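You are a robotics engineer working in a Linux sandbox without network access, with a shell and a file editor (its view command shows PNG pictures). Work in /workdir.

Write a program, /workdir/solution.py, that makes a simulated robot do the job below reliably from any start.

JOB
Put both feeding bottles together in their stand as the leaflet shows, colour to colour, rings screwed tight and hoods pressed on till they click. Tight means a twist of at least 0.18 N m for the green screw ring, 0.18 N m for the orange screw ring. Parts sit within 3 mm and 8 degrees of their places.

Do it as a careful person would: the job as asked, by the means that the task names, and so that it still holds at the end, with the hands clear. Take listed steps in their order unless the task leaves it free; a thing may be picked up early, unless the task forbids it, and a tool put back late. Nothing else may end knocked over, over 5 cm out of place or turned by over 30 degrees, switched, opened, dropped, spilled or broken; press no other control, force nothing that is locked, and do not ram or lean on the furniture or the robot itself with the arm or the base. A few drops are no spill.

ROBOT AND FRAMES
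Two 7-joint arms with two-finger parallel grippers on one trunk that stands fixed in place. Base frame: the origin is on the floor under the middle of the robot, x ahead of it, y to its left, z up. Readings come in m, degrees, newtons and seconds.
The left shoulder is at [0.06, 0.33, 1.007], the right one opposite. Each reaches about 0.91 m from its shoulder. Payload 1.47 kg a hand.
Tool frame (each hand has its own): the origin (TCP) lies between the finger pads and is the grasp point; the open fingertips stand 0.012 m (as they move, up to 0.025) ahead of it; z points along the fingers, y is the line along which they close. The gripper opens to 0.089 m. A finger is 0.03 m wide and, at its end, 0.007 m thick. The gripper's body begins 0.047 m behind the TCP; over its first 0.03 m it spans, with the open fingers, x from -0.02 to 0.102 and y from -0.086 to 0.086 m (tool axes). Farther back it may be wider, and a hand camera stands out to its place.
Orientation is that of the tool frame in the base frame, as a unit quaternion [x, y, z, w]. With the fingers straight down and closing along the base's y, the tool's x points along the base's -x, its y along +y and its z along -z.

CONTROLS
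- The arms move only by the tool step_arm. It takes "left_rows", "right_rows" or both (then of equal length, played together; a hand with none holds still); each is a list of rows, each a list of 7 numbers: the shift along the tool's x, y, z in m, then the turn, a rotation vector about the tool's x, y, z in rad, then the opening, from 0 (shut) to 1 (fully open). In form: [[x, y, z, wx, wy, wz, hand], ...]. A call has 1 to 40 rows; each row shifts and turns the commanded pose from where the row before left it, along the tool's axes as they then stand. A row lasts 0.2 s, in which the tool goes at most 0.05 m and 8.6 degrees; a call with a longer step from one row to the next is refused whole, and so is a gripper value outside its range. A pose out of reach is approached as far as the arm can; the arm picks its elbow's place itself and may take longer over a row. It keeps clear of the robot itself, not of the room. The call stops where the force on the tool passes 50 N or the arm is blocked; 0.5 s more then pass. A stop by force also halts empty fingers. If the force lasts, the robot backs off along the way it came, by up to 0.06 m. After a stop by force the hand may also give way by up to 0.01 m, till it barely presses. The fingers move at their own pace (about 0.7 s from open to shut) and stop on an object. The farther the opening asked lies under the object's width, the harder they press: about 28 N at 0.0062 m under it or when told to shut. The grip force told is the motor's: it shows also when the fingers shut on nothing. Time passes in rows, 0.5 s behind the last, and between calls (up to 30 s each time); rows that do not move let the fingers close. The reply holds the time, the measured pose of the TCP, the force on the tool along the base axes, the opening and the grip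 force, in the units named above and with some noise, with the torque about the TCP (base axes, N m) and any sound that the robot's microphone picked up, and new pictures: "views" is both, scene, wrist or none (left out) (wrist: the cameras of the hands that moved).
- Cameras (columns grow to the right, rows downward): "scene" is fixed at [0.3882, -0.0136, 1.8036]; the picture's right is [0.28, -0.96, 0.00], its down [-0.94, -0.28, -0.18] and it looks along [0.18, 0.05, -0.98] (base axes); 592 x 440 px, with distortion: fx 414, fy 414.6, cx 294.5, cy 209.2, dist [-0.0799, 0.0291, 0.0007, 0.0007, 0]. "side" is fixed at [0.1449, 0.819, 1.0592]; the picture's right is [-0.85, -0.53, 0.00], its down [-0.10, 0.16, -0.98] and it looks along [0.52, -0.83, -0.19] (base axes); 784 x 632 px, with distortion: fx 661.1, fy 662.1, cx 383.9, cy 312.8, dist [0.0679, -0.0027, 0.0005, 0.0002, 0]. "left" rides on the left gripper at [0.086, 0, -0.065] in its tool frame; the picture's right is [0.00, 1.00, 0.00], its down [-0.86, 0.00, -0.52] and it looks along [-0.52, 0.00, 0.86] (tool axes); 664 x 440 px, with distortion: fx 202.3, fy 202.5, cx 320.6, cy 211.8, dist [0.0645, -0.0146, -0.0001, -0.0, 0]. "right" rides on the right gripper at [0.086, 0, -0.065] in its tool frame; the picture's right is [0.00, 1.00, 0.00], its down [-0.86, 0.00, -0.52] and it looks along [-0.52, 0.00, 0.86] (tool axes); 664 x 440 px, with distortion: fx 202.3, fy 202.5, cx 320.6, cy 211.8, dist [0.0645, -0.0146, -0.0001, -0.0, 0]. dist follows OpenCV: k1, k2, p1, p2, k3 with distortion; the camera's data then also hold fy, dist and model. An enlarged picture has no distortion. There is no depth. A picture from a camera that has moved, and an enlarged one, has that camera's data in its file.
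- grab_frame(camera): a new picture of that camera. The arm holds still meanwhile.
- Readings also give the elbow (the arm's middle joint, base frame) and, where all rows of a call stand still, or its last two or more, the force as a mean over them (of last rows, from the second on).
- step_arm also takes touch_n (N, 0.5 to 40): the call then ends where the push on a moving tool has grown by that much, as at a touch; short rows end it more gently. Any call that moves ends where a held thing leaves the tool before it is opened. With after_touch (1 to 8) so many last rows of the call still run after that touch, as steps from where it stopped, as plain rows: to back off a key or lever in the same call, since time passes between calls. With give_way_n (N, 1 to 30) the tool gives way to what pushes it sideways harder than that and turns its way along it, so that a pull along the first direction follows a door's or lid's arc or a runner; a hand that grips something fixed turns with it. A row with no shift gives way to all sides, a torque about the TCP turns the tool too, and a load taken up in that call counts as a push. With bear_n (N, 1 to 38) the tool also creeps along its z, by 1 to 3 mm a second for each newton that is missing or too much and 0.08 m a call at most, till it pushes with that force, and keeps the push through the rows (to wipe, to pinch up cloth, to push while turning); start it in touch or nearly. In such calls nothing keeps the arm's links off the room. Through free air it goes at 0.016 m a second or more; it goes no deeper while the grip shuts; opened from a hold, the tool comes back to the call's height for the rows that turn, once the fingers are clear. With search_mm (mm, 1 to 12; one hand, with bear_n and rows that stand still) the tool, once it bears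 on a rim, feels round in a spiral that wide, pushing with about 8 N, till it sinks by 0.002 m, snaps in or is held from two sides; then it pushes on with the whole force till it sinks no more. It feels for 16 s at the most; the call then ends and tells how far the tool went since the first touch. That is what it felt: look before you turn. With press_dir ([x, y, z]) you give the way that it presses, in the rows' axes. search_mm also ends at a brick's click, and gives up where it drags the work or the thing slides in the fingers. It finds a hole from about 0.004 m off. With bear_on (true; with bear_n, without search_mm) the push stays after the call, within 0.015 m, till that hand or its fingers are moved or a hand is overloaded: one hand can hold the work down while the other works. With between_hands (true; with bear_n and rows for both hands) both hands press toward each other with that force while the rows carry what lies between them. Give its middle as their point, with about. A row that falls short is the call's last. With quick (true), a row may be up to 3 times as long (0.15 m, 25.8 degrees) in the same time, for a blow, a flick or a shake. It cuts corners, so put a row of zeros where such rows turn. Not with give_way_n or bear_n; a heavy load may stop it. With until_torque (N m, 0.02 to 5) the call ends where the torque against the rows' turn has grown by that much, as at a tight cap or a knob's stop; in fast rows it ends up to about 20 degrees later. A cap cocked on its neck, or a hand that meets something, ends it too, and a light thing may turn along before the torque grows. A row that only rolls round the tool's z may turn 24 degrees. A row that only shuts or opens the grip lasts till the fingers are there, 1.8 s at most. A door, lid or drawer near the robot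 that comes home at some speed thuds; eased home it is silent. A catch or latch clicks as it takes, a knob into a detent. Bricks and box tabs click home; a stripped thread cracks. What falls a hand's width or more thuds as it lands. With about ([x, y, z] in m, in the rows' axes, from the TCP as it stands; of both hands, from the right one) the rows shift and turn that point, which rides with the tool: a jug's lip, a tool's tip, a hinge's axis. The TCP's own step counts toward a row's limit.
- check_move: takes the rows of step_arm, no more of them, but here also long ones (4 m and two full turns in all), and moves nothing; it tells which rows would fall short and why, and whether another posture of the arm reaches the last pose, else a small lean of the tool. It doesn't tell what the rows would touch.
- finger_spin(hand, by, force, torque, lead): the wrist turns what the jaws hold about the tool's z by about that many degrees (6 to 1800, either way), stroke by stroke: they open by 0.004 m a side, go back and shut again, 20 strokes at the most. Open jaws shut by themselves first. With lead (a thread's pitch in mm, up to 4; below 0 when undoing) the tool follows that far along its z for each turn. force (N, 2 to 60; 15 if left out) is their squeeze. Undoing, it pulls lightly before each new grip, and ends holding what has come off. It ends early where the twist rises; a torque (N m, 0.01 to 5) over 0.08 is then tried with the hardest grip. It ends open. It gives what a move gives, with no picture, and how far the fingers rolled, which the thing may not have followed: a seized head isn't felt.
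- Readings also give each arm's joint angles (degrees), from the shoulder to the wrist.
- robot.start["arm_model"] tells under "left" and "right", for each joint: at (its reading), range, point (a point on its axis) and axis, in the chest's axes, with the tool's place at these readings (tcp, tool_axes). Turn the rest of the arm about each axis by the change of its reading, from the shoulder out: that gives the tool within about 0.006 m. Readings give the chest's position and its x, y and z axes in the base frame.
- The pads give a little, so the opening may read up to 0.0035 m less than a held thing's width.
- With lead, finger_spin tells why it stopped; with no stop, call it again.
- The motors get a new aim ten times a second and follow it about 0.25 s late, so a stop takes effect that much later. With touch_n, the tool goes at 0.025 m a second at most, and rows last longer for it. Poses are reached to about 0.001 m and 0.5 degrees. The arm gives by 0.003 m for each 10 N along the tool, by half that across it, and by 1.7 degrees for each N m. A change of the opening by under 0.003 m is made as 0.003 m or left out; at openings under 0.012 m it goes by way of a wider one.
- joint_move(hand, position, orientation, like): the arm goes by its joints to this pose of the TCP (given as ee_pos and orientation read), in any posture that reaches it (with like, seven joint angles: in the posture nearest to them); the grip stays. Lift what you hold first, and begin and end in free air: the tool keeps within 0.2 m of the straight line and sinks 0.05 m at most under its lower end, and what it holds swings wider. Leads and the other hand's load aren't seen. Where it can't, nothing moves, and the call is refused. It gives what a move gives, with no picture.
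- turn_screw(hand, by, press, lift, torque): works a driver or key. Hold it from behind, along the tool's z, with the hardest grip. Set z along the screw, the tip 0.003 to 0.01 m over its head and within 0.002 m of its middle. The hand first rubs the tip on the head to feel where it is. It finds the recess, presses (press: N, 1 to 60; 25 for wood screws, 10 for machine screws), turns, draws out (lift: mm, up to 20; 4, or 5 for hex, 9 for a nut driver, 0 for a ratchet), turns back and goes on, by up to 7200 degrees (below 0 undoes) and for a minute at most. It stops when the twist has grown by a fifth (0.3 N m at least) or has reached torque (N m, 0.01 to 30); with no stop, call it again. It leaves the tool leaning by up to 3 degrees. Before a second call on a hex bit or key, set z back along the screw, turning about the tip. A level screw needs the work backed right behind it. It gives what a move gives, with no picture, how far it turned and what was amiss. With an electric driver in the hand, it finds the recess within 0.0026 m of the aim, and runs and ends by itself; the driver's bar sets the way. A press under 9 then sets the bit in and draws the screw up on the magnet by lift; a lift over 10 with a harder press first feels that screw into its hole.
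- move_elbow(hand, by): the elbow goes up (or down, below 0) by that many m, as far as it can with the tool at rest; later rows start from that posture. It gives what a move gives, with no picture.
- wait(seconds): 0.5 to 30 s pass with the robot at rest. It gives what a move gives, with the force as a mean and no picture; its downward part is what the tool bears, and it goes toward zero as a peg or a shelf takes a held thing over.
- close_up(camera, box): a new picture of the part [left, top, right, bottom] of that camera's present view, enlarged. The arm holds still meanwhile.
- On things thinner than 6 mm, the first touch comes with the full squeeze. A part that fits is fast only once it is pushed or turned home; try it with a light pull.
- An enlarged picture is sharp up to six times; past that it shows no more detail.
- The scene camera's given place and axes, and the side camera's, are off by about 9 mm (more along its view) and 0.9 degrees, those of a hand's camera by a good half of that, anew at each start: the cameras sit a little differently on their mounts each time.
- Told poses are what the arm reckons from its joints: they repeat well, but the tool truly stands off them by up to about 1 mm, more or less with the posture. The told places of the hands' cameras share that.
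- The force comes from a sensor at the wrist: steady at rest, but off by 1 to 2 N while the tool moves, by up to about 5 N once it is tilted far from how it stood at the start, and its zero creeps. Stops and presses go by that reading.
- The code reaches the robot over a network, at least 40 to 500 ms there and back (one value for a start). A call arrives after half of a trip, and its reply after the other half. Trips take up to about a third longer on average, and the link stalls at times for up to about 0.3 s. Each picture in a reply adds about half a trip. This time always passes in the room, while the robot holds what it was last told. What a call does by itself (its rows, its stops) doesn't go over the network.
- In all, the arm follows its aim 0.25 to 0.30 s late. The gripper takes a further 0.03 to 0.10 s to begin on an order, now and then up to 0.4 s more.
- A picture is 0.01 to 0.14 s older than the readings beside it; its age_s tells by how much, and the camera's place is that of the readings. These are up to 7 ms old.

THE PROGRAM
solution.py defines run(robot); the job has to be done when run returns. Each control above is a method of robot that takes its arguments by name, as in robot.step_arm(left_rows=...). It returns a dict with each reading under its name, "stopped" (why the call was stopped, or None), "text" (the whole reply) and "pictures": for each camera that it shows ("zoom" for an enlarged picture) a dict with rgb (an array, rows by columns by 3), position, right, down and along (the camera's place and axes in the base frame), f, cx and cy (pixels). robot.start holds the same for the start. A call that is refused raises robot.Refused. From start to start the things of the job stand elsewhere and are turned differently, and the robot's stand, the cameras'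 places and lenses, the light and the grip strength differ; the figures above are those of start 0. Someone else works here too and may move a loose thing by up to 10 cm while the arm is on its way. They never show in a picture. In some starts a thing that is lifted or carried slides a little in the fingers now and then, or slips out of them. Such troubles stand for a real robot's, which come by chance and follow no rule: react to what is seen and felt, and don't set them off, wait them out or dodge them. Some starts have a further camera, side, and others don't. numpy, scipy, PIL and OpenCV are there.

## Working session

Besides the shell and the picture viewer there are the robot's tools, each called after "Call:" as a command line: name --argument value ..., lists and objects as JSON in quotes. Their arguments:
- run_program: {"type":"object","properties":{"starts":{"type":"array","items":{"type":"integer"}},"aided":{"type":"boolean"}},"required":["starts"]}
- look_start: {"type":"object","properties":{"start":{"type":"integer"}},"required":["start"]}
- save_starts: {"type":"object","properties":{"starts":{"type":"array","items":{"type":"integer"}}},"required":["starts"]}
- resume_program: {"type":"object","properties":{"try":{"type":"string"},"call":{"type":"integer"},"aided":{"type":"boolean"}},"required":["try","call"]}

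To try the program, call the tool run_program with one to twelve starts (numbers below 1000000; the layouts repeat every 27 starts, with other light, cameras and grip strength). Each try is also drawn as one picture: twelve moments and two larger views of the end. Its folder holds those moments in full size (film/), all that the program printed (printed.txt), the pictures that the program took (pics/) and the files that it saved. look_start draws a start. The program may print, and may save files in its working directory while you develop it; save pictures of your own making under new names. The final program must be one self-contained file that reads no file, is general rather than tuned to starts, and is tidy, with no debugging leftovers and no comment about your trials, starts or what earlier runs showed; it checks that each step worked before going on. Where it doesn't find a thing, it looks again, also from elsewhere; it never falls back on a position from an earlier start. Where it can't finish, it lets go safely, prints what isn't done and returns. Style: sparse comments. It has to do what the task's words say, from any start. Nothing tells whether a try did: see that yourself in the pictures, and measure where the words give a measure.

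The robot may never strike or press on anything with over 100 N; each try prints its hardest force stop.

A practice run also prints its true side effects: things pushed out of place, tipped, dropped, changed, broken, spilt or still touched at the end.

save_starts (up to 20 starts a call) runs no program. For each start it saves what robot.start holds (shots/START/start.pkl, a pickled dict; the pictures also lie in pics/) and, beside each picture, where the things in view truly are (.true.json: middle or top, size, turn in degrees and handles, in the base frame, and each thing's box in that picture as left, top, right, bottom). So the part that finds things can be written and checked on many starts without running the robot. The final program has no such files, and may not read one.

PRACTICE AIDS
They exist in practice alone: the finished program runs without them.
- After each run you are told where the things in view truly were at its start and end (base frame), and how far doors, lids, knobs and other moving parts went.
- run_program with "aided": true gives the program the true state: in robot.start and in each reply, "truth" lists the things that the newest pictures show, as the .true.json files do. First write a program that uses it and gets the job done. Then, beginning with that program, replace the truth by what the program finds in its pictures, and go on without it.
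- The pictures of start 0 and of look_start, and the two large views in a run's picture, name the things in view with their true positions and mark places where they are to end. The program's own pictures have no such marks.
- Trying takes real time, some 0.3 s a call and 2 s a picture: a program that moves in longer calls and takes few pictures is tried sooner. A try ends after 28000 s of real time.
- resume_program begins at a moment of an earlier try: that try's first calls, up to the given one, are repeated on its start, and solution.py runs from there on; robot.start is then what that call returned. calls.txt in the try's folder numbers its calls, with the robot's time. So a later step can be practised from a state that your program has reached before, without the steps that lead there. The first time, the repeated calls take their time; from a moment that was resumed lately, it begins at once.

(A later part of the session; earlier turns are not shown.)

```bash
cd /workdir && ls && wc -l src/*.py && cat build.sh
```

```text
build.sh
dev
exp
pics
runs
shots
solution.py
src
src_026
src_030
src_031
src_ctx4
src_ctx5
src_ctx6
start0
tmp
  237 src/10_kin.py
  209 src/20_shapes.py
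  264 src/30_vision.py
  237 src/40_survey.py
   83 src/50_scene.py
  214 src/60_rig.py
  278 src/70_plan.py
  409 src/80_job.py
 1931 total
#!/bin/bash
# build.sh [dev]
cd /workdir; cat src/*.py > solution.py; [ "$1" = dev ] && cat dev/99_debug.py >> solution.py; python -c "import ast;ast.parse(open('solution.py').read())"; wc -l solution.py
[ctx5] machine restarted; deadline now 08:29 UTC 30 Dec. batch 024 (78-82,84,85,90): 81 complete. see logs
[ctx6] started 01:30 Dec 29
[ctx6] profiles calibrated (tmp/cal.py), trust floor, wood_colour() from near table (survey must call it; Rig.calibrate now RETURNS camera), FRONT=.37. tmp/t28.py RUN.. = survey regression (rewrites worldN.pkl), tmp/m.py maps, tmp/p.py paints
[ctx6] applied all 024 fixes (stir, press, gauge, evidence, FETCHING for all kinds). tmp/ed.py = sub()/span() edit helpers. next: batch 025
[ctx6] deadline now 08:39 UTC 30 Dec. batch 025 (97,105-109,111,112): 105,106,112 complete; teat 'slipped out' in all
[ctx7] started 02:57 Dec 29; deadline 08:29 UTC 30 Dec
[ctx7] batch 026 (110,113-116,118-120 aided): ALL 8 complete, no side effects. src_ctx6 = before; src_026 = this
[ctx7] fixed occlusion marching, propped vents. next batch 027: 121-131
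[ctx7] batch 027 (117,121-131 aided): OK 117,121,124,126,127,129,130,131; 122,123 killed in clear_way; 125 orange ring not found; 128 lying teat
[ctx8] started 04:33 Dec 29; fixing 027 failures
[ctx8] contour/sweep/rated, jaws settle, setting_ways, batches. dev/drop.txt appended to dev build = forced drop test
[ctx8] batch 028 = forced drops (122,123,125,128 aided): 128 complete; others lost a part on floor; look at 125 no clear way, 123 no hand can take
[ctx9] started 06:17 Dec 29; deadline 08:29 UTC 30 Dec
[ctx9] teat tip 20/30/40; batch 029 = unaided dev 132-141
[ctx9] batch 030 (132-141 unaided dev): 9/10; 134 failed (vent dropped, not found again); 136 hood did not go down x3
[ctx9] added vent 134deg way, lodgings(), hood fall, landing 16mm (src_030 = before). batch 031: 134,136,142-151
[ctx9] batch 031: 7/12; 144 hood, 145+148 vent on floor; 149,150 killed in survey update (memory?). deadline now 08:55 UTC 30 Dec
[ctx9] finding: parts slide 5-16mm in fingers in ~half of starts; shallow vent knob grasp turns slides into drops (7 of 10 slip-outs). PLAN: deep flange grasp + release above seat (hover); cut memory. Don't study/tune to the trouble's trigger.
```

```bash
cd /workdir && cat src/70_plan.py
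```

```text
# ---------------------------------------------------------------- choosing grasps

PAD, PLAY, RISE, LIFT, STRADDLE = 0.0153, 0.01, 0.13, 0.08, 0.045
WRISTS = (0, -100, 100)
ROLLS = pose(axes=turn(UP, np.arange(0, -360, -15)))
Plan = collections.namedtuple("Plan", "cost hand grasp grip joints slant", defaults=[False])
# The levels on a seated part up to which the stack is too wide for fingers that hold the part.
BRIMS = {"vent tube": 0.06, "hood": -0.0015}


@dataclasses.dataclass(eq=False)
class Grasp:
    """The width gripped, the levels between which the part has it, the opening to ask for,
    and the tool's poses on the part (by roll and variant) with the variants' costs."""

    width: float
    waist: tuple
    order: float
    grips: np.ndarray
    costs: np.ndarray


def grip_poses(width, floor, tilts, inset=1):
    """Tool poses on a part, tilted from its axis (camera up), with the pads' lowest corner at the floor's height."""
    tilts = np.asarray(tilts, float)
    axes, side = tool_axes(0, -tilts), np.sign(tilts)
    corner = np.column_stack([-side * PAD, 0 * side, np.full(len(side), fingertip(width))])
    inward = np.column_stack([side * np.interp(abs(tilts), (0, 30), (PAD, 0.006)), 0 * side,
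                              -np.interp(abs(tilts), (45, 90), (0.004, 0.012))])
    offset = axes @ corner[..., None] + inset * (axes @ inward[..., None]) * np.array([[1], [1], [0]])
    return ROLLS[:, None] @ pose(floor * UP - offset[..., 0], axes)


def grasp_of(width, waist, order, floors, tilts=range(-45, 91, 15), **options):
    grips = np.concatenate([grip_poses(width, floor, tilts, **options) for floor in floors], 1)
    return Grasp(width, waist, order, grips, np.tile(0.2 * np.maximum(-np.array(tilts), 0), len(floors)))


def pinch_of(width, waist, order, levels, depths, cost=0, tilts=range(-165, 181, 15), sides=(-0.011, 0, 0.011)):
    """Tool poses with the fingertips by these depths past the part's axis, at these levels."""
    variants = list(itertools.product(levels, depths, tilts, sides))
    grips = [pose(level * UP, tool_axes(0, -tilt)) @ pose((side, 0, depth - fingertip(width))) for level, depth, tilt, side in variants]
    return Grasp(width, waist, order, ROLLS[:, None] @ np.array(grips), np.array([cost + 300 * abs(side) for *_, side in variants]))


def overhang(kind, width, grips):
    """How far over its seat a part has to be let go, so that fingers which stand out under it stay off the stack."""
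    corners = apply(grips, lattice((-PAD, PAD), [0], [fingertip(width)], 0)[:, :3])
    return np.maximum(BRIMS.get(kind, -1) + 2 * MM - corners[..., 2].min(-1), 0)


def for_vent(grasp):
    """Tilted by about 53 degrees, the camera sees a vent tube end-on, and cannot tell how it hangs."""
    tilts = np.degrees(np.arctan2(grasp.grips[0, :, 2, 0], -grasp.grips[0, :, 2, 2]))
    fall = overhang("vent tube", grasp.width, grasp.grips[0])
    return dataclasses.replace(grasp, costs=grasp.costs + 25 * ramp(np.abs(tilts - 53), 30, 15) + 10 * ramp(fall, 0.016, 0.032))


GRASPS = {"bottle": [grasp_of(0.054, (0.002, 0.091), 0.046, [0.056])],
          "vent tube": [for_vent(grasp_of(0.021, (0.063, 0.072), 0.01, [0.064], range(-90, 91, 10))),
                        for_vent(pinch_of(0.041, (0.06, 0.061), 0.035, [0.0605], (0.0145, 0.011), 0,
                                          range(-90, 91, 15), (-0.008, 0, 0.008)))],
          "teat": [grasp_of(0.031, (0.002, 0.019), 0.027, [0.0045])],
          "screw ring": [grasp_of(0.0546, (0.001, 0.019), 0.046, [0.0025])],
          "hood": [grasp_of(0.0548, (0, 0.03), 0.0485, [0.004])]}
# Grasps that serve only to fetch a part out of a corner, or to turn it over.
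FETCHING = {"bottle": [pinch_of(0.054, (0.002, 0.091), 0.046, (0.03, 0.06), [0.014], 8)],
            "vent tube": [pinch_of(0.041, (0.06, 0.061), 0.035, [0.0605], (0.013, 0.006)),
                          pinch_of(0.008, (0, 0.043), 0, (0.012, 0.022, 0.032), (0.008, 0.004)),
                          pinch_of(0.008, (0, 0.043), 0, (0.008, 0.013, 0.018, 0.025), [0.0015], 5)],
            "teat": [pinch_of(0.0404, (0, 0.002), 0.0345, [0.001], (0.013, 0.007), 5)],
            "screw ring": [pinch_of(0.0546, (0.001, 0.019), 0.046, [0.006], (0.014, 0.007), 5)],
            "hood": [pinch_of(0.0548, (0, 0.03), 0.0485, (0.006, 0.02), [0.012], 8)]}
HOLDING = grasp_of(0.054, None, 0.044, (0.039, 0.047), (55, 65, 75, 85))
SCREWING = grasp_of(0.0546, None, 0.046, [SEATS["screw ring"] - 0.002], (-30, -20, -10, 0, 10, 20, 30, 45, 60))
PRESSING = grasp_of(0.013, None, 0.013, [SEATS["hood"] + SHAPES["hood"].height], range(0, 46, 15), inset=0)


def looseness(grasp, attitude):
    """The cost of how little the part, held in this attitude, may slide down between the pads before it is out."""
    slides = np.multiply.outer(np.array([4, 5, 6, 7, 8.5, 10, 12, 14]) * MM, -attitude[2, :3])
    points = (np.linspace(*grasp.waist, 9)[:, None, None] * UP + slides).reshape(-1, 3)
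    x, _, z = np.moveaxis(apply(inverse(grasp.grips), points), -1, 0)
    on_pad = (np.abs(x) < PAD) & (np.abs(fingertip(grasp.width) - 0.02 - z) < 0.02)
    return 2.5 * np.sum(~on_pad.reshape(*x.shape[:2], 9, -1).any(2), -1)


def squeeze(room):
    return np.where(room < 1.5 * MM, np.inf, 40 * ramp(room, 12 * MM, 2 * MM) ** 2)


def backed_off(tools, distances, slant=False):
    """Poses on the way to the tool poses. It leads straight down, but at its end so that the fingers straddle the part."""
    y, z = tools[..., :3, 1], tools[..., :3, 2]
    way, near = -z if slant else unit(UP - y[..., 2:] * y), np.minimum(distances, STRADDLE)
    return shifted(tools, np.multiply.outer(near, way - UP) + np.multiply.outer(distances, UP + 0 * way))


def posture_cost(rig, hand, q, but):
    arm, links = hand.arm, hand.arm.spheres(q)[..., 3:, :]
    room = np.min([rig.scene.room(links, but), headroom(links), apart(links, TRUNK)], 0)
    return (squeeze(room / 2) + 25 * ramp(arm.slack(q), 25, 0) ** 2 + 25 * ramp(np.degrees(q[..., 3]), 55, 25) ** 2
            + np.abs(q[..., [2, 4, 6]]) @ (2, 1, 1))


def crowding(scene, tools, width, rise, but, target, slant):
    """The cost of what stands near the gripper's way down into each tool pose."""
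    shut = carried(tools, hand_spheres(width))
    swept = carried(backed_off(tools, rise * np.linspace(0, 1, 9) ** 1.7, slant), hand_spheres(width + PLAY))
    room = np.minimum(scene.room(swept, but, 12 * MM).min(0), scene.room(shut, but, 12 * MM))
    cost = squeeze(room) + squeeze(3 * np.minimum(headroom(shut), headroom(swept[0])))
    if target:
        cost[(gap_to([target], swept[..., :3], swept[..., 3] + MM) - swept[..., 3]).min((0, 2)) < 0.5 * MM] = np.inf
    return cost


def batches(cost, size=300):
    """The indices of the finite costs, in portions that spare the memory."""
    live = np.flatnonzero(np.isfinite(cost))
    return [live[first:first + size] for first in range(0, len(live), size)]


def rate(rig, hand, tools, width, rise, but, target=None, slant=False):
    """The cost of coming down into each tool pose, and the joint angles from which that way begins."""
    shape, tools, arm = tools.shape[:-2], tools.reshape(-1, 4, 4), hand.arm
    lean = angle(tools[:, :3, 2], -UP)
    usable = (lean < 100) & (np.abs(tools[:, 2, 1]) < 0.8) & (arm.stretch(tools) < 0.645)
    usable[usable] = headroom(carried(tools[usable], hand_spheres(width))) > 0
    cost, joints = np.where(usable, 0.15 * lean, np.inf), np.zeros((len(tools), 7))
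    for live in batches(cost):
        cost[live] += crowding(rig.scene, tools[live], width, rise, but, target, slant)
    for live in batches(cost):
        way = backed_off(tools[live], rise * np.linspace(1, 0, 4), slant)
        tops, reached = arm.postures(way[0], WRISTS)
        path, good = arm.follow(tops, np.tile(way, (1, len(WRISTS), 1, 1)))
        strain = np.where(reached & good, posture_cost(rig, hand, path, but).max(0), np.inf).reshape(len(WRISTS), -1)
        cost[live] += strain.min(0)
        joints[live] = tops.reshape(len(WRISTS), -1, 7)[strain.argmin(0), np.arange(len(live))]
    return cost.reshape(shape), joints.reshape(*shape, 7)


def cheapest(rig, hand, grasp, grips, cost, joints):
    """The plan of least cost; after a setback chance has a say, so that the next try differs."""
    choice = np.unravel_index(np.argmin(cost + rig.chance(cost.shape)), cost.shape)
    return Plan(cost[choice], hand, grasp, grips[choice], joints[choice])


def best(plans):
    return min(plans, key=lambda plan: plan.cost)


def setting_ways(part):
    """The attitudes in which a part may be let go, with their costs. A teat that is only tipped drops onto its base."""
    ways = [(way, 60 * rank) for rank, way in enumerate(resting_ways(part.shape))]
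    return ways + [(leaning(part.shape, tip), tip - 15) for tip in (20, 30, 40) if part.kind == "teat"]


def at_rest(place):
    return pose((*place[:2, 3], TABLE)) if place[2, 2] > 0.7 else place


def setting_cost(part, grasp):
    """For each variant of the grasp, the cost of the best way in which it can set the part down."""
    ways, costs = map(np.array, zip(*setting_ways(part)))
    tools = ways[:, None, None] @ grasp.grips[::12]
    able = (angle(tools[..., :3, 2], -UP) < 70) & (headroom(carried(tools, hand_spheres(grasp.width))) > -3 * MM)
    return np.where(able.any(1), costs[:, None], 240).min(0)


def plan_pick(rig, hand, part, grasp, stack=None, slant=False):
    """How to take the part so that the same hand can seat it on the stack, or else set it down."""
    cost, joints = rate(rig, hand, part.pose @ grasp.grips, grasp.width, RISE, [part], part, slant)
    usable = np.isfinite(cost).any(0)
    if stack is None:
        cost += setting_cost(part, grasp)
    elif usable.any():
        tools = seat_pose(part, stack) @ grasp.grips[:, usable]
        cost[:, usable] += rate(rig, hand, tools, grasp.width, LIFT, [part, stack])[0].min(0)
        cost += looseness(grasp, stack.pose)
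    cost += looseness(grasp, part.pose) + grasp.costs + 5 * slant
    return cheapest(rig, hand, grasp, grasp.grips, cost, joints)._replace(slant=slant)


def plan_transfer(rig, part, stack):
    return best(plan_pick(rig, hand, part, grasp, stack) for hand in rig.hands for grasp in GRASPS[part.kind])


def plan_fetch(rig, part):
    return best(plan_pick(rig, hand, part, grasp, slant=slant) for hand in rig.hands for slant in (False, True)
                for grasp in GRASPS[part.kind][:1] + FETCHING[part.kind])


def plan_lift(rig, hand):
    """Two shifts of the tool that bring the part just gripped out from among its neighbours."""
    firsts = np.vstack([STRADDLE * UP, *(turn(UP, range(0, 360, 30)) @ way for way in ((0.03, 0, 0.035), (0.05, 0, 0.018)))])
    lasts = np.column_stack([firsts[:, :2], np.full(len(firsts), 0.1)])
    tools = shifted(hand.aim, np.concatenate([np.linspace(0 * firsts, firsts, 8)[1:], np.linspace(firsts, lasts, 5)[1:]]))
    room = rig.scene.room(carried(tools, hand.spheres()), [hand.held], 8 * MM)
    reached = hand.arm.follow(np.tile(hand.joints, (len(firsts), 1)), tools[[3, 6, -1]])[1]
    choice = np.argmin(np.sum(np.maximum(5 * MM - room, 0), 0) + 0.1 * np.hypot(*firsts.T[:2]) + ~reached)
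    return firsts[choice], lasts[choice]


def landing(hand, places):
    """The tool poses that set the held part down in these places, and how far it falls where the fingers stand out."""
    tools = places @ inverse(hand.grip)
    fall = np.clip(3 * MM - headroom(carried(tools, hand_spheres(hand.grasp.width))), 0, 16 * MM)
    return shifted(tools, fall[..., None] * UP), fall


def plan_put(rig, hand, stack):
    """A free place on the table for the part in the hand, from which it is easily brought to the stack."""
    part, scene, options = hand.held, rig.scene, []
    spots = GRID[::4, ::4].reshape(-1, 3)
    bounds = ConvexHull(scene.area).equations
    spots = spots[(spots[:, :2] @ bounds[:, :2].T + bounds[:, 2]).max(1) < -0.01]
    room = np.minimum(scene.room(with_radii(spots[:, None] + 0.015 * UP, 0), [part], 0.09), 0.09)
    wish = np.linalg.norm(spots[:, :2] - (0.5, part.foot[1] / 3), axis=1) - 6 * room + rig.chance(len(spots)) / 100
    present, tried = part.pose, 0
    while tried < 4 and np.isfinite(wish).any():
        spot = spots[wish.argmin()]
        wish[np.linalg.norm(spots - spot, axis=1) < 0.07] = np.inf
        for way, way_cost in setting_ways(part):
            places = pose(spot - TABLE * UP) @ ROLLS[:, None] @ way @ (ROLLS if way[2, 2] < 0.99 else ROLLS[:1])
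            tools, fall = landing(hand, places)
            cost, joints = rate(rig, hand, tools, hand.grasp.width, RISE, [part])
            cost += way_cost + 100 * ramp(fall, 6 * MM, 16 * MM)
            cost += squeeze(scene.room(with_radii(apply(places[:, :1], part.shape.cloud), 0.01), [part]))
            for roll in np.argsort(cost.min(1))[:12:4]:
                plan = cheapest(rig, hand, hand.grasp, places[roll], cost[roll], joints[roll])
                if plan.cost < min((option.cost for option in options), default=np.inf):
                    part.pose = at_rest(plan.grip)
                    options.append(plan._replace(cost=plan.cost + min(plan_transfer(rig, part, stack).cost, 200)))
                    part.pose = present
        tried += bool(options)
    if not options:
        raise Trouble(f"there is no place to put the {part} down")
    return best(options)


def plan_hold(rig, stack):
    """A side grasp on the bottle for one hand, and a stroke round the ring for the other that keeps clear of it."""
    holds, grips = HOLDING.grips, SCREWING.grips
    found = np.inf, None, None, 0
    for holder in rig.hands:
        screwer = rig.other(holder)
        hold_cost, hold_joints = rate(rig, holder, stack.pose @ holds, HOLDING.width, RISE + 0.02, [stack])
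        tools = shifted(stack.pose @ grips, -THREAD * UP)
        cost, joints = rate(rig, screwer, tools, SCREWING.width, RISE, [stack])
        for steps in (6, 4, 2):
            strokes = np.array([np.roll(tools, -k, 0) for k in range(steps + 1)])
            stroke_cost = np.max([np.roll(cost, -k, 0) for k in range(steps + 1)], 0) + 8 * (6 - steps)
            live = np.isfinite(stroke_cost)
            if not live.any():
                continue
            way = np.concatenate([backed_off(strokes[0, live], RISE * np.array([2, 1]) / 3), strokes[:, live]])
            path, good = screwer.arm.follow(joints[live], way)
            stroke_cost = np.where(good, stroke_cost[live] + posture_cost(rig, screwer, path, [stack]).max(0) / 2, np.inf)
            jaws, links = carried(way, hand_spheres(SCREWING.width + PLAY)), screwer.arm.spheres(path)
            for flat in np.argsort(hold_cost, None):
                hold = np.unravel_index(flat, hold_cost.shape)
                worth = np.flatnonzero(hold_cost[hold] + stroke_cost < found[0])
                if len(worth):
                    tool = stack.pose @ holds[hold]
                    q = holder.arm.solve(tool[None], hold_joints[hold], 10, posture=False)[0][0]
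                    fingers, arm = carried(tool, hand_spheres(HOLDING.width)), holder.arm.spheres(q)
                    room = np.min([apart(jaws[:, worth], fingers), apart(jaws[:, worth], arm) / 3,
                                   apart(links[:, worth], np.vstack([fingers, arm])) / 4], (0, 1))
                    total = hold_cost[hold] + stroke_cost[worth] + squeeze(room) + rig.chance(room.shape)
                    if total.min() < found[0]:
                        k = worth[total.argmin()]
                        found = (total.min(), Plan(hold_cost[hold], holder, HOLDING, holds[hold], hold_joints[hold]),
                                 Plan(stroke_cost[k], screwer, SCREWING, grips[live][k], joints[live][k]), 15 * steps)
    if found[1] is None:
        raise Trouble(f"the two hands find no room at the {stack}")
    return found[1:]
```

```bash
cd /workdir && cat src/80_job.py
```

```text
# ---------------------------------------------------------------- the job

# Places from which each hand looks over its side of the table, with the tool's tilt.
OUTLOOKS = (((0.46, 0.11, 1.06), 12), ((0.63, 0.11, 1.07), 8), ((0.68, 0.11, 1.08), 22),
            ((0.68, 0.37, 1.08), 22), ((0.63, 0.37, 1.07), 8), ((0.46, 0.37, 1.06), 12))
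WIDE = [100, 0, 540, 292]
SNUG, TIGHT, AWKWARD = 0.08, 0.29, 45


class Job:
    def __init__(self, robot):
        self.scene = Scene()
        self.rig = Rig(robot, self.scene)

    # ------------------------------------------------------------ looking

    def survey(self):
        """Look over the whole table: check what is known, find what is missing, and map the rest."""
        rig, scene, views = self.rig, self.scene, []
        for hand in rig.hands:
            if hand.held and scene.has_stand():
                self.put_down(hand, scene.stacks[0])
        for hand in rig.hands:
            rig.park(rig.other(hand))
            if hand.camera is MOUNT:
                camera = rig.calibrate(hand)
                rig.travel(hand, hand.posture(*OUTLOOKS[0]))
                hand.wood, hand.camera = wood_colour(rig.view(hand, WIDE)), camera
            for place, tilt in OUTLOOKS[:3 if hand.held else None]:
                aside = np.clip(rig.chance(3) / 100, (-0.04, -0.04, 0), (0.01, 0.04, 0.02))
                rig.travel(hand, hand.posture(place + aside, tilt))
                views.append(rig.view(hand, WIDE))
                views[-1].robot = np.vstack([views[-1].robot, carried(hand.pose, hand.load(0.008))])
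        with scene.supposing(gone=[hand.held for hand in rig.hands]):
            scene.update(views)
        if not scene.has_stand():
            raise Trouble("the stand is not to be seen")

    def pinpoint(self, view, thing, span):
        """Find a loose part or a stack again near its place, if the picture shows enough of it."""
        scene, others = self.scene, self.scene.things(thing)
        seen = len(visible_outline(thing, view, others)[0])
        found, support = refine(thing, [view], others)
        if seen < 25 or (seen < 70 and support < 0.8 and match(thing, [view], others)[0] > 0.3):
            return
        if support < 0.8:
            farther, better = refine(settle(thing, [view], others, span)[1], [view], others)
            if better > support + 0.1:
                found, support = farther, better
        moved = np.linalg.norm(found.middle - thing.middle) > 7 * MM or angle(found.axis, thing.axis) > 12
        if support < 0.5 or (moved and thing in scene.stacks):
            thing.lose()
            raise Trouble(f"the {thing} is not where it was")
        thing.pose = found.pose
        if moved:
            raise Trouble(f"the {thing} has moved")

    def feel(self, hand, view):
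        """Find how the part sits in the fingers, where it can only slide and swing between the pads."""
        if not hand.grips(hand.grasp):
            raise Trouble(f"the {hand.held} has slipped out")
        axes, others = hand.pose[:3, :3] @ turn(X, -90), self.scene.things(hand.held)
        squash = min(1, hand.opening / hand.grasp.width) if hand.held.kind == "teat" else 1
        part = hand.held.at(about(hand.held.middle, axes @ np.diag([1, 1, squash]) @ axes.T) @ hand.held.pose)
        pivot = hand.pose[:3, 3] + 0.015 * hand.pose[:3, 2]

        def fitted(trial, play=3):
            trial, support = fit_thing(trial, [view], others, (play, play, 0.4, 0.3, 0.3, 2.5 * play), axes=axes,
                                       spans=np.geomspace(play, 0.6, 4))
            slid = np.linalg.norm(trial.middle - part.middle) / MM + angle(trial.axis, part.axis) / 2
            edges = len(visible_outline(trial, view, others)[0]) * (support - 0.7)
            likeness = match(trial, [view], others)[0] + contour(trial, [view], others)[0]
            return edges + 30 * likeness - 2.5 * np.sqrt(slid), support, trial

        fits = [fitted(part, 1), fitted(part)]
        for swing, enough in ((48, 0.88), (120, 0.6)):
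            if max(fits, key=merit)[1] < enough:
                coarse = search(part, [view], others, pivot, range(-swing, swing + 1, 8), 0.02, axes)[1]
                fits.append(fitted(search(coarse, [view], others, pivot, (-4, 0, 4), 0.005, axes)[1]))
                fits += [fitted(trial, 1) for trial in traces(part, view, others, pivot, range(-swing, swing + 1, 3), 0.024, axes)]
        _, support, found = max(fits, key=merit)
        if support < 0.45:
            raise Trouble(f"the {part} is not seen in the fingers")
        hand.held.pose = found.pose @ inverse(part.pose) @ hand.held.pose
        hand.grip = inverse(hand.pose) @ hand.held.pose

    def vantage(self, hand, joints, stack):
        """Go to the posture, or to one near it from which the hand's camera sees more, and find the stack again."""
        rig, tool = self.rig, hand.arm.forward(joints)
        ways = np.array([-0.12 * tool[:3, 2] * (1, 1, 0), 0.09 * tool[:3, 1], 0.05 * UP])
        offsets = lattice((0, 1), (0, -1, 1), (0, 1), 0)[:, :3] @ ways
        tools = shifted(tool, offsets)
        postures, reached = hand.arm.solve(tools, joints, 10, posture=False)
        seen = np.zeros(len(tools))
        for k in np.flatnonzero(reached & (rig.clearance(hand, postures) > 0.01)):
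            load = [hand.held.at(tools[k] @ hand.grip)] if hand.held else []
            seen[k] = len(visible_outline(stack, rig.sight(hand, tools[k]), self.scene.things(stack, hand.held) + load)[0])
        rig.travel(hand, postures[np.argmax(np.minimum(seen, 150) / (1 + 8 * np.linalg.norm(offsets, axis=1)))])
        self.regard(hand, stack)

    def regard(self, hand, stack):
        view = self.rig.look(hand, [stack, hand.held] if hand.held else [stack])
        if hand.held:
            self.feel(hand, view)
        self.pinpoint(view, stack, 0.02)

    # ------------------------------------------------------------ handling parts

    def grip(self, hand, grasp, thing):
        self.rig.jaws(hand, grasp.order)
        if not hand.grips(grasp):
            raise Trouble(f"the fingers did not close on the {thing}")

    def let_go(self, hand, rise):
        hand.held = None
        self.rig.jaws(hand, min(hand.opening + PLAY + 2 * MM, FULL_OPENING))
        for goal in backed_off(hand.pose, np.array([STRADDLE, rise])):
            self.rig.slide(hand, goal, 0.015)

    def pick(self, plan, part):
        rig, hand = self.rig, plan.hand
        rig.park(rig.other(hand))
        rig.jaws(hand, plan.grasp.width + PLAY)
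        rig.travel(hand, plan.joints)
        self.pinpoint(rig.look(hand, [part], 0.04), part, 0.02)
        tool = part.pose @ plan.grip
        near = max(STRADDLE, part.cloud[:, 2].max() - TABLE + 0.012 - headroom(carried(tool, hand.spheres())))
        rig.slide(hand, backed_off(tool, near, plan.slant), 0.005, touch_n=5)
        self.pinpoint(rig.look(hand, [part]), part, 0.008)
        tool = part.pose @ plan.grip
        hand.haven = backed_off(tool, near, plan.slant)
        rig.slide(hand, hand.haven)
        rig.slide(hand, tool, 0.003, touch_n=4)
        self.grip(hand, plan.grasp, part)
        hand.held, hand.grasp, hand.grip = part, plan.grasp, inverse(hand.pose) @ part.pose
        hand.grip[1, 3] = inverse(plan.grip)[1, 3]
        hand.haven, top = shifted(hand.aim, np.array(plan_lift(rig, hand)))
        rig.slide(hand, hand.haven, 0.005, touch_n=6)
        hand.haven = None
        rig.slide(hand, top, 0.015)
        self.feel(hand, rig.look(hand, [part]))

    def put_down(self, hand, stack):
        rig, part = self.rig, hand.held
        plan = plan_put(rig, hand, stack)
        rig.travel(hand, plan.joints)
        with contextlib.suppress(Trouble):
            self.feel(hand, rig.look(hand, [part]))
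        tool = landing(hand, plan.grip)[0]
        rig.slide(hand, shifted(tool, 0.1 * UP))
        rig.lower(hand, shifted(tool, -MM * UP), 0.006)
        if (hand.pose - tool)[2, 3] > 0.02:
            raise Trouble(f"something is in the way of the {part}")
        self.let_go(hand, RISE)
        part.pose = at_rest(plan.grip)

    def relocate(self, part, stack, plan):
        """Move a part to a place from which it is more easily brought to the stack."""
        self.pick(plan, part)
        self.put_down(plan.hand, stack)

    def make_room(self, part, stack):
        """Move away a neighbour that keeps the hands from the part."""
        others = [other for other in self.scene.loose if other is not part and other.pose is not None]
        for other in sorted(others, key=lambda other: np.linalg.norm(other.middle - part.middle))[:3]:
            with self.scene.supposing(gone=[other]):
                helps = np.isfinite(plan_fetch(self.rig, part).cost)
            plan = plan_fetch(self.rig, other) if helps else None
            if plan and np.isfinite(plan.cost):
                return self.relocate(other, stack, plan)
        raise Trouble(f"no hand can take the {part}")

    def clear_way(self):
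        """Bring forward the parts that the growing stacks would put out of reach."""
        rig, scene, kinds = self.rig, self.scene, list(SEATS)
        for part in [part for part in scene.loose if part.kind != "bottle" and part.pose is not None]:
            earlier = kinds[:kinds.index(part.kind)]
            with scene.supposing([other for other in scene.loose if other.kind in earlier], earlier + [part.kind]):
                later = plan_fetch(rig, part).cost
            if later > AWKWARD and (plan := plan_fetch(rig, part)).cost < later - 20:
                self.relocate(part, scene.stacks[0], plan)

    def seat(self, hand, stack):
        rig, part = self.rig, hand.held
        rise = stack.shape.height + 0.012 - SEATS[part.kind]
        plan = cheapest(rig, hand, hand.grasp, ROLLS, *rate(
            rig, hand, seat_pose(part, stack) @ ROLLS @ inverse(hand.grip), hand.grasp.width, LIFT, [part, stack]))
        if np.isinf(plan.cost):
            self.put_down(hand, stack)
            raise Trouble(f"the {part} had to be put down")
        self.vantage(hand, plan.joints, stack)

        def tool(height):
            return shifted(seat_pose(part, stack) @ plan.grip @ inverse(hand.grip), height * UP)

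        rig.slide(hand, shifted(tool(rise), UP * max(0, (hand.aim - tool(rise))[2, 3])))
        rig.slide(hand, tool(rise))
        self.regard(hand, stack)
        hand.haven = tool(rise)
        rig.slide(hand, tool(rise - 0.004))
        # A vent tube finds the last of its way down the bottle's neck by itself.
        within = 9 * MM if part.kind == "vent tube" else 3 * MM
        for stir in (0, 0.8, 1.2, 1.6, 1.2, 2):
            fall = overhang(part.kind, hand.grasp.width, inverse(hand.grip))
            touched = rig.lower(hand, tool(fall or -within - 4 * MM), within + 0.019, stir * MM)
            self.feel(hand, rig.look(hand, [part]))
            if (touched or fall) and seated(part, stack, 3 * MM if fall else within, fall):
                break
            if angle(part.axis, UP) > 6 + 2 * within / MM:
                raise Trouble(f"the {part} has been pushed askew")
        else:
            raise Trouble(f"the {part} did not go down onto its seat")
        hand.haven = None
        self.let_go(hand, LIFT)
        self.inspect(hand, part, stack)

    def inspect(self, hand, part, stack):
        """See that a part just let go sits on its seat."""
        part.pose = seat_pose(part, stack)
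        views, others = [self.rig.look(hand, [part])], self.scene.things(part)
        found, support = fit_thing(part, views, others, (1.5, 1.5, 1.5, 2, 2, 0))
        part.pose = found.pose
        if (support < 0.75 and rated(part, support, views, others)[0] < 0.09) or not seated(part, stack, 3.5 * MM):
            part.lose()
            raise Trouble(f"the {part} does not sit right")

    def add(self, kind, stack):
        """Bring a part of this kind onto the stack."""
        rig, scene = self.rig, self.scene
        parts = [part for part in scene.loose if part.pose is not None
                 and (part.kind, part.colour) == (kind, PAINTS.get(kind, stack.colour))]
        for hand in rig.hands:
            if hand.held and (hand.held not in parts or hand.grasp not in GRASPS[kind] or rig.setbacks % 3 == 2):
                self.put_down(hand, stack)
        if not parts:
            raise Trouble(f"no {kind} for the {stack} is to be seen")
        hand = next((hand for hand in rig.hands if hand.held), None)
        part = hand.held if hand else next((part for part in parts if seated(part, stack, 3.5 * MM)), None)
        if not part:
            plan, part = min(((plan_transfer(rig, part, stack), part) for part in parts), key=lambda pair: pair[0].cost)
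            if plan.cost > AWKWARD:
                fetch, part = min(((plan_fetch(rig, part), part) for part in parts), key=lambda pair: pair[0].cost)
                if np.isinf(fetch.cost):
                    self.make_room(part, stack)
                elif fetch.cost < plan.cost - 15:
                    self.relocate(part, stack, fetch)
                plan, part = min(((plan_transfer(rig, part, stack), part) for part in parts), key=lambda pair: pair[0].cost)
            if np.isinf(plan.cost):
                raise Trouble(f"no hand can bring the {part} to the stand")
            hand = plan.hand
            self.pick(plan, part)
        if hand:
            self.seat(hand, stack)
        scene.loose.remove(part)
        heap(stack, kind)

    # ------------------------------------------------------------ working on a stack

    def reach(self, plan, stack, rise):
        """Look at the stack and come down to this height over the planned pose."""
        rig, hand = self.rig, plan.hand
        rig.jaws(hand, plan.grasp.width + PLAY)
        self.vantage(hand, plan.joints, stack)
        tool = stack.pose @ plan.grip
        rig.slide(hand, shifted(tool, UP * (hand.aim - tool)[2, 3]))
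        rig.slide(hand, shifted(tool, rise * UP), 0.005, touch_n=5)

    def tighten(self, stack):
        """One hand holds the bottle while the other turns the ring, in short steps with the twist read after each."""
        rig, ring = self.rig, stack.shape.layers[-1]
        hold, screw, stroke = plan_hold(rig, stack)
        holder, hand, sunk = hold.hand, screw.hand, SEATS[ring.kind] - ring.foot[2]
        rig.park(hand)
        self.reach(hold, stack, 0)
        self.grip(holder, HOLDING, f"{stack.colour} bottle")
        self.reach(screw, stack, -sunk)

        def tool(degrees, depth):
            return stack.pose @ pose(-min(depth, THREAD + MM) * UP, turn(UP, -degrees)) @ screw.grip

        def twist():
            return (hand.torque + np.cross(hand.pose[:3, 3] - stack.foot, hand.force))[2]

        snug, most = sunk > 0, 0
        for _ in range(1100 // stroke):
            self.grip(hand, SCREWING, ring)
            slack, turned = twist(), 0
            while turned < stroke and most < TIGHT:
                ahead = min(3 if snug else 15, int(stroke - turned))
                way = turned + np.linspace(0, ahead, 2 + ahead // 6)[1:]
                if rig.play(hand, [tool(degrees, sunk + PITCH * degrees / 360) for degrees in way]):
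                    raise Trouble(f"the hand was stopped at the {ring}")
                turned, most = way[-1], twist() - slack
                snug = most > SNUG or (snug and turned < 15)
            sunk = THREAD if most >= TIGHT else min(sunk + PITCH * turned / 360, THREAD)
            heap(stack, ring.kind, sunk)
            rig.jaws(hand, SCREWING.width + PLAY)
            if most >= TIGHT:
                break
            rig.play(hand, [tool(degrees, sunk) for degrees in np.linspace(turned, 0, 2 + int(turned / 7.5))[1:]])
        else:
            raise Trouble(f"the {ring} does not get tight")
        self.let_go(hand, RISE)
        sunk = self.gauge(hand, stack)
        rig.park(hand)
        self.let_go(holder, RISE + 0.02)
        heap(stack, ring.kind, THREAD if sunk > THREAD / 2 else sunk)
        if sunk < THREAD / 2:
            raise Trouble(f"the {ring} stands too high")

    def gauge(self, hand, stack):
        """How far the ring is seen to have gone down its thread."""
        view, depths, supports = self.rig.look(hand, [stack]), np.linspace(THREAD, 0, 4), []
        for depth in depths:
            heap(stack, "screw ring", depth)
            supports.append(refine(stack, [view], self.scene.things(stack))[1])
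        return depths[np.argmax(supports)]

    def press(self, stack):
        """Push on the hood with the fingertips, harder bit by bit, till it clicks."""
        rig = self.rig

        def clicked():
            return any("snap" in sound for sound in rig.sounds)

        plan = best(cheapest(rig, hand, PRESSING, PRESSING.grips, *rate(
            rig, hand, stack.pose @ PRESSING.grips, PRESSING.width, 0.05, [stack])) for hand in rig.hands)
        if np.isinf(plan.cost):
            raise Trouble(f"no hand can press the {stack.colour} hood")
        hand = plan.hand
        rig.park(rig.other(hand))
        self.reach(plan, stack, 0.015)
        rig.jaws(hand, PRESSING.order)
        free = hand.force
        rig.lower(hand, shifted(hand.aim, -0.02 * UP), 0.02)
        for _ in range(40):
            push = hand.force - free
            if clicked() or push[2] > 46:
                break
            rig.play(hand, [shifted(hand.aim, np.append(np.clip(0.3 * push[:2], -1, 1), -2) * MM)])
        rig.slide(hand, shifted(hand.pose, 0.04 * UP), 0.005)
        if not clicked():
            raise Trouble(f"the {stack.colour} hood did not click")
        rig.sounds.clear()

    # ------------------------------------------------------------ the order of work

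    def recover(self):
        """After a setback: let go of all but a loose part that is still held, and get clear."""
        rig = self.rig
        for hand in sorted(rig.hands, key=lambda hand: -hand.pose[2, 3]):
            if hand.held and not hand.grips(hand.grasp):
                hand.held.lose()
                hand.held = None
            if not hand.held and hand.pinch > 0.8:
                rig.jaws(hand, min(hand.opening + PLAY, FULL_OPENING))
            if hand.haven is not None:
                haven, hand.haven = hand.haven, None
                rig.play(hand, line(hand.aim, haven, 0.005))
            rise = 0.2 - headroom(carried(hand.pose, hand.spheres()))
            if rise > 0:
                rig.play(hand, line(hand.aim, shifted(hand.pose, rise * UP), 0.01))
                hand.aim = hand.pose
            if np.linalg.norm((hand.pose - rig.other(hand).pose)[:3, 3]) < 0.3:
                rig.park(hand)

    def persist(self, step, *arguments):
        for self.rig.setbacks in range(8):
            try:
                if self.rig.setbacks:
                    self.recover()
                    if step != self.survey and (self.scene.missing() or self.rig.setbacks == 4):
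                        self.survey()
                return step(*arguments)
            except Trouble as trouble:
                reason = trouble
        raise reason

    def steps(self):
        yield "table looked over", self.survey
        yield "parts behind the stand brought forward", self.clear_way
        stacks = self.scene.stacks
        for kind in SEATS:
            for stack in stacks:
                yield f"{kind} on the {stack.colour} side", self.add, kind, stack
                if kind == "hood":
                    yield f"{stack.colour} hood pressed on", self.press, stack
            if kind == "screw ring":
                for stack in stacks:
                    yield f"{stack.colour} ring screwed tight", self.tighten, stack


def run(robot):
    job = Job(robot)
    steps = list(job.steps())
    try:
        while steps:
            job.persist(*steps[0][1:])
            steps.pop(0)
    except Trouble as trouble:
        print(f"Gave up: {trouble}. Not done: {'; '.join(step[0] for step in steps)}.")
    for hand in job.rig.hands:
        with contextlib.suppress(Trouble):
            job.recover()
            if hand.held:
                job.put_down(hand, None)
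            job.rig.park(hand)
```

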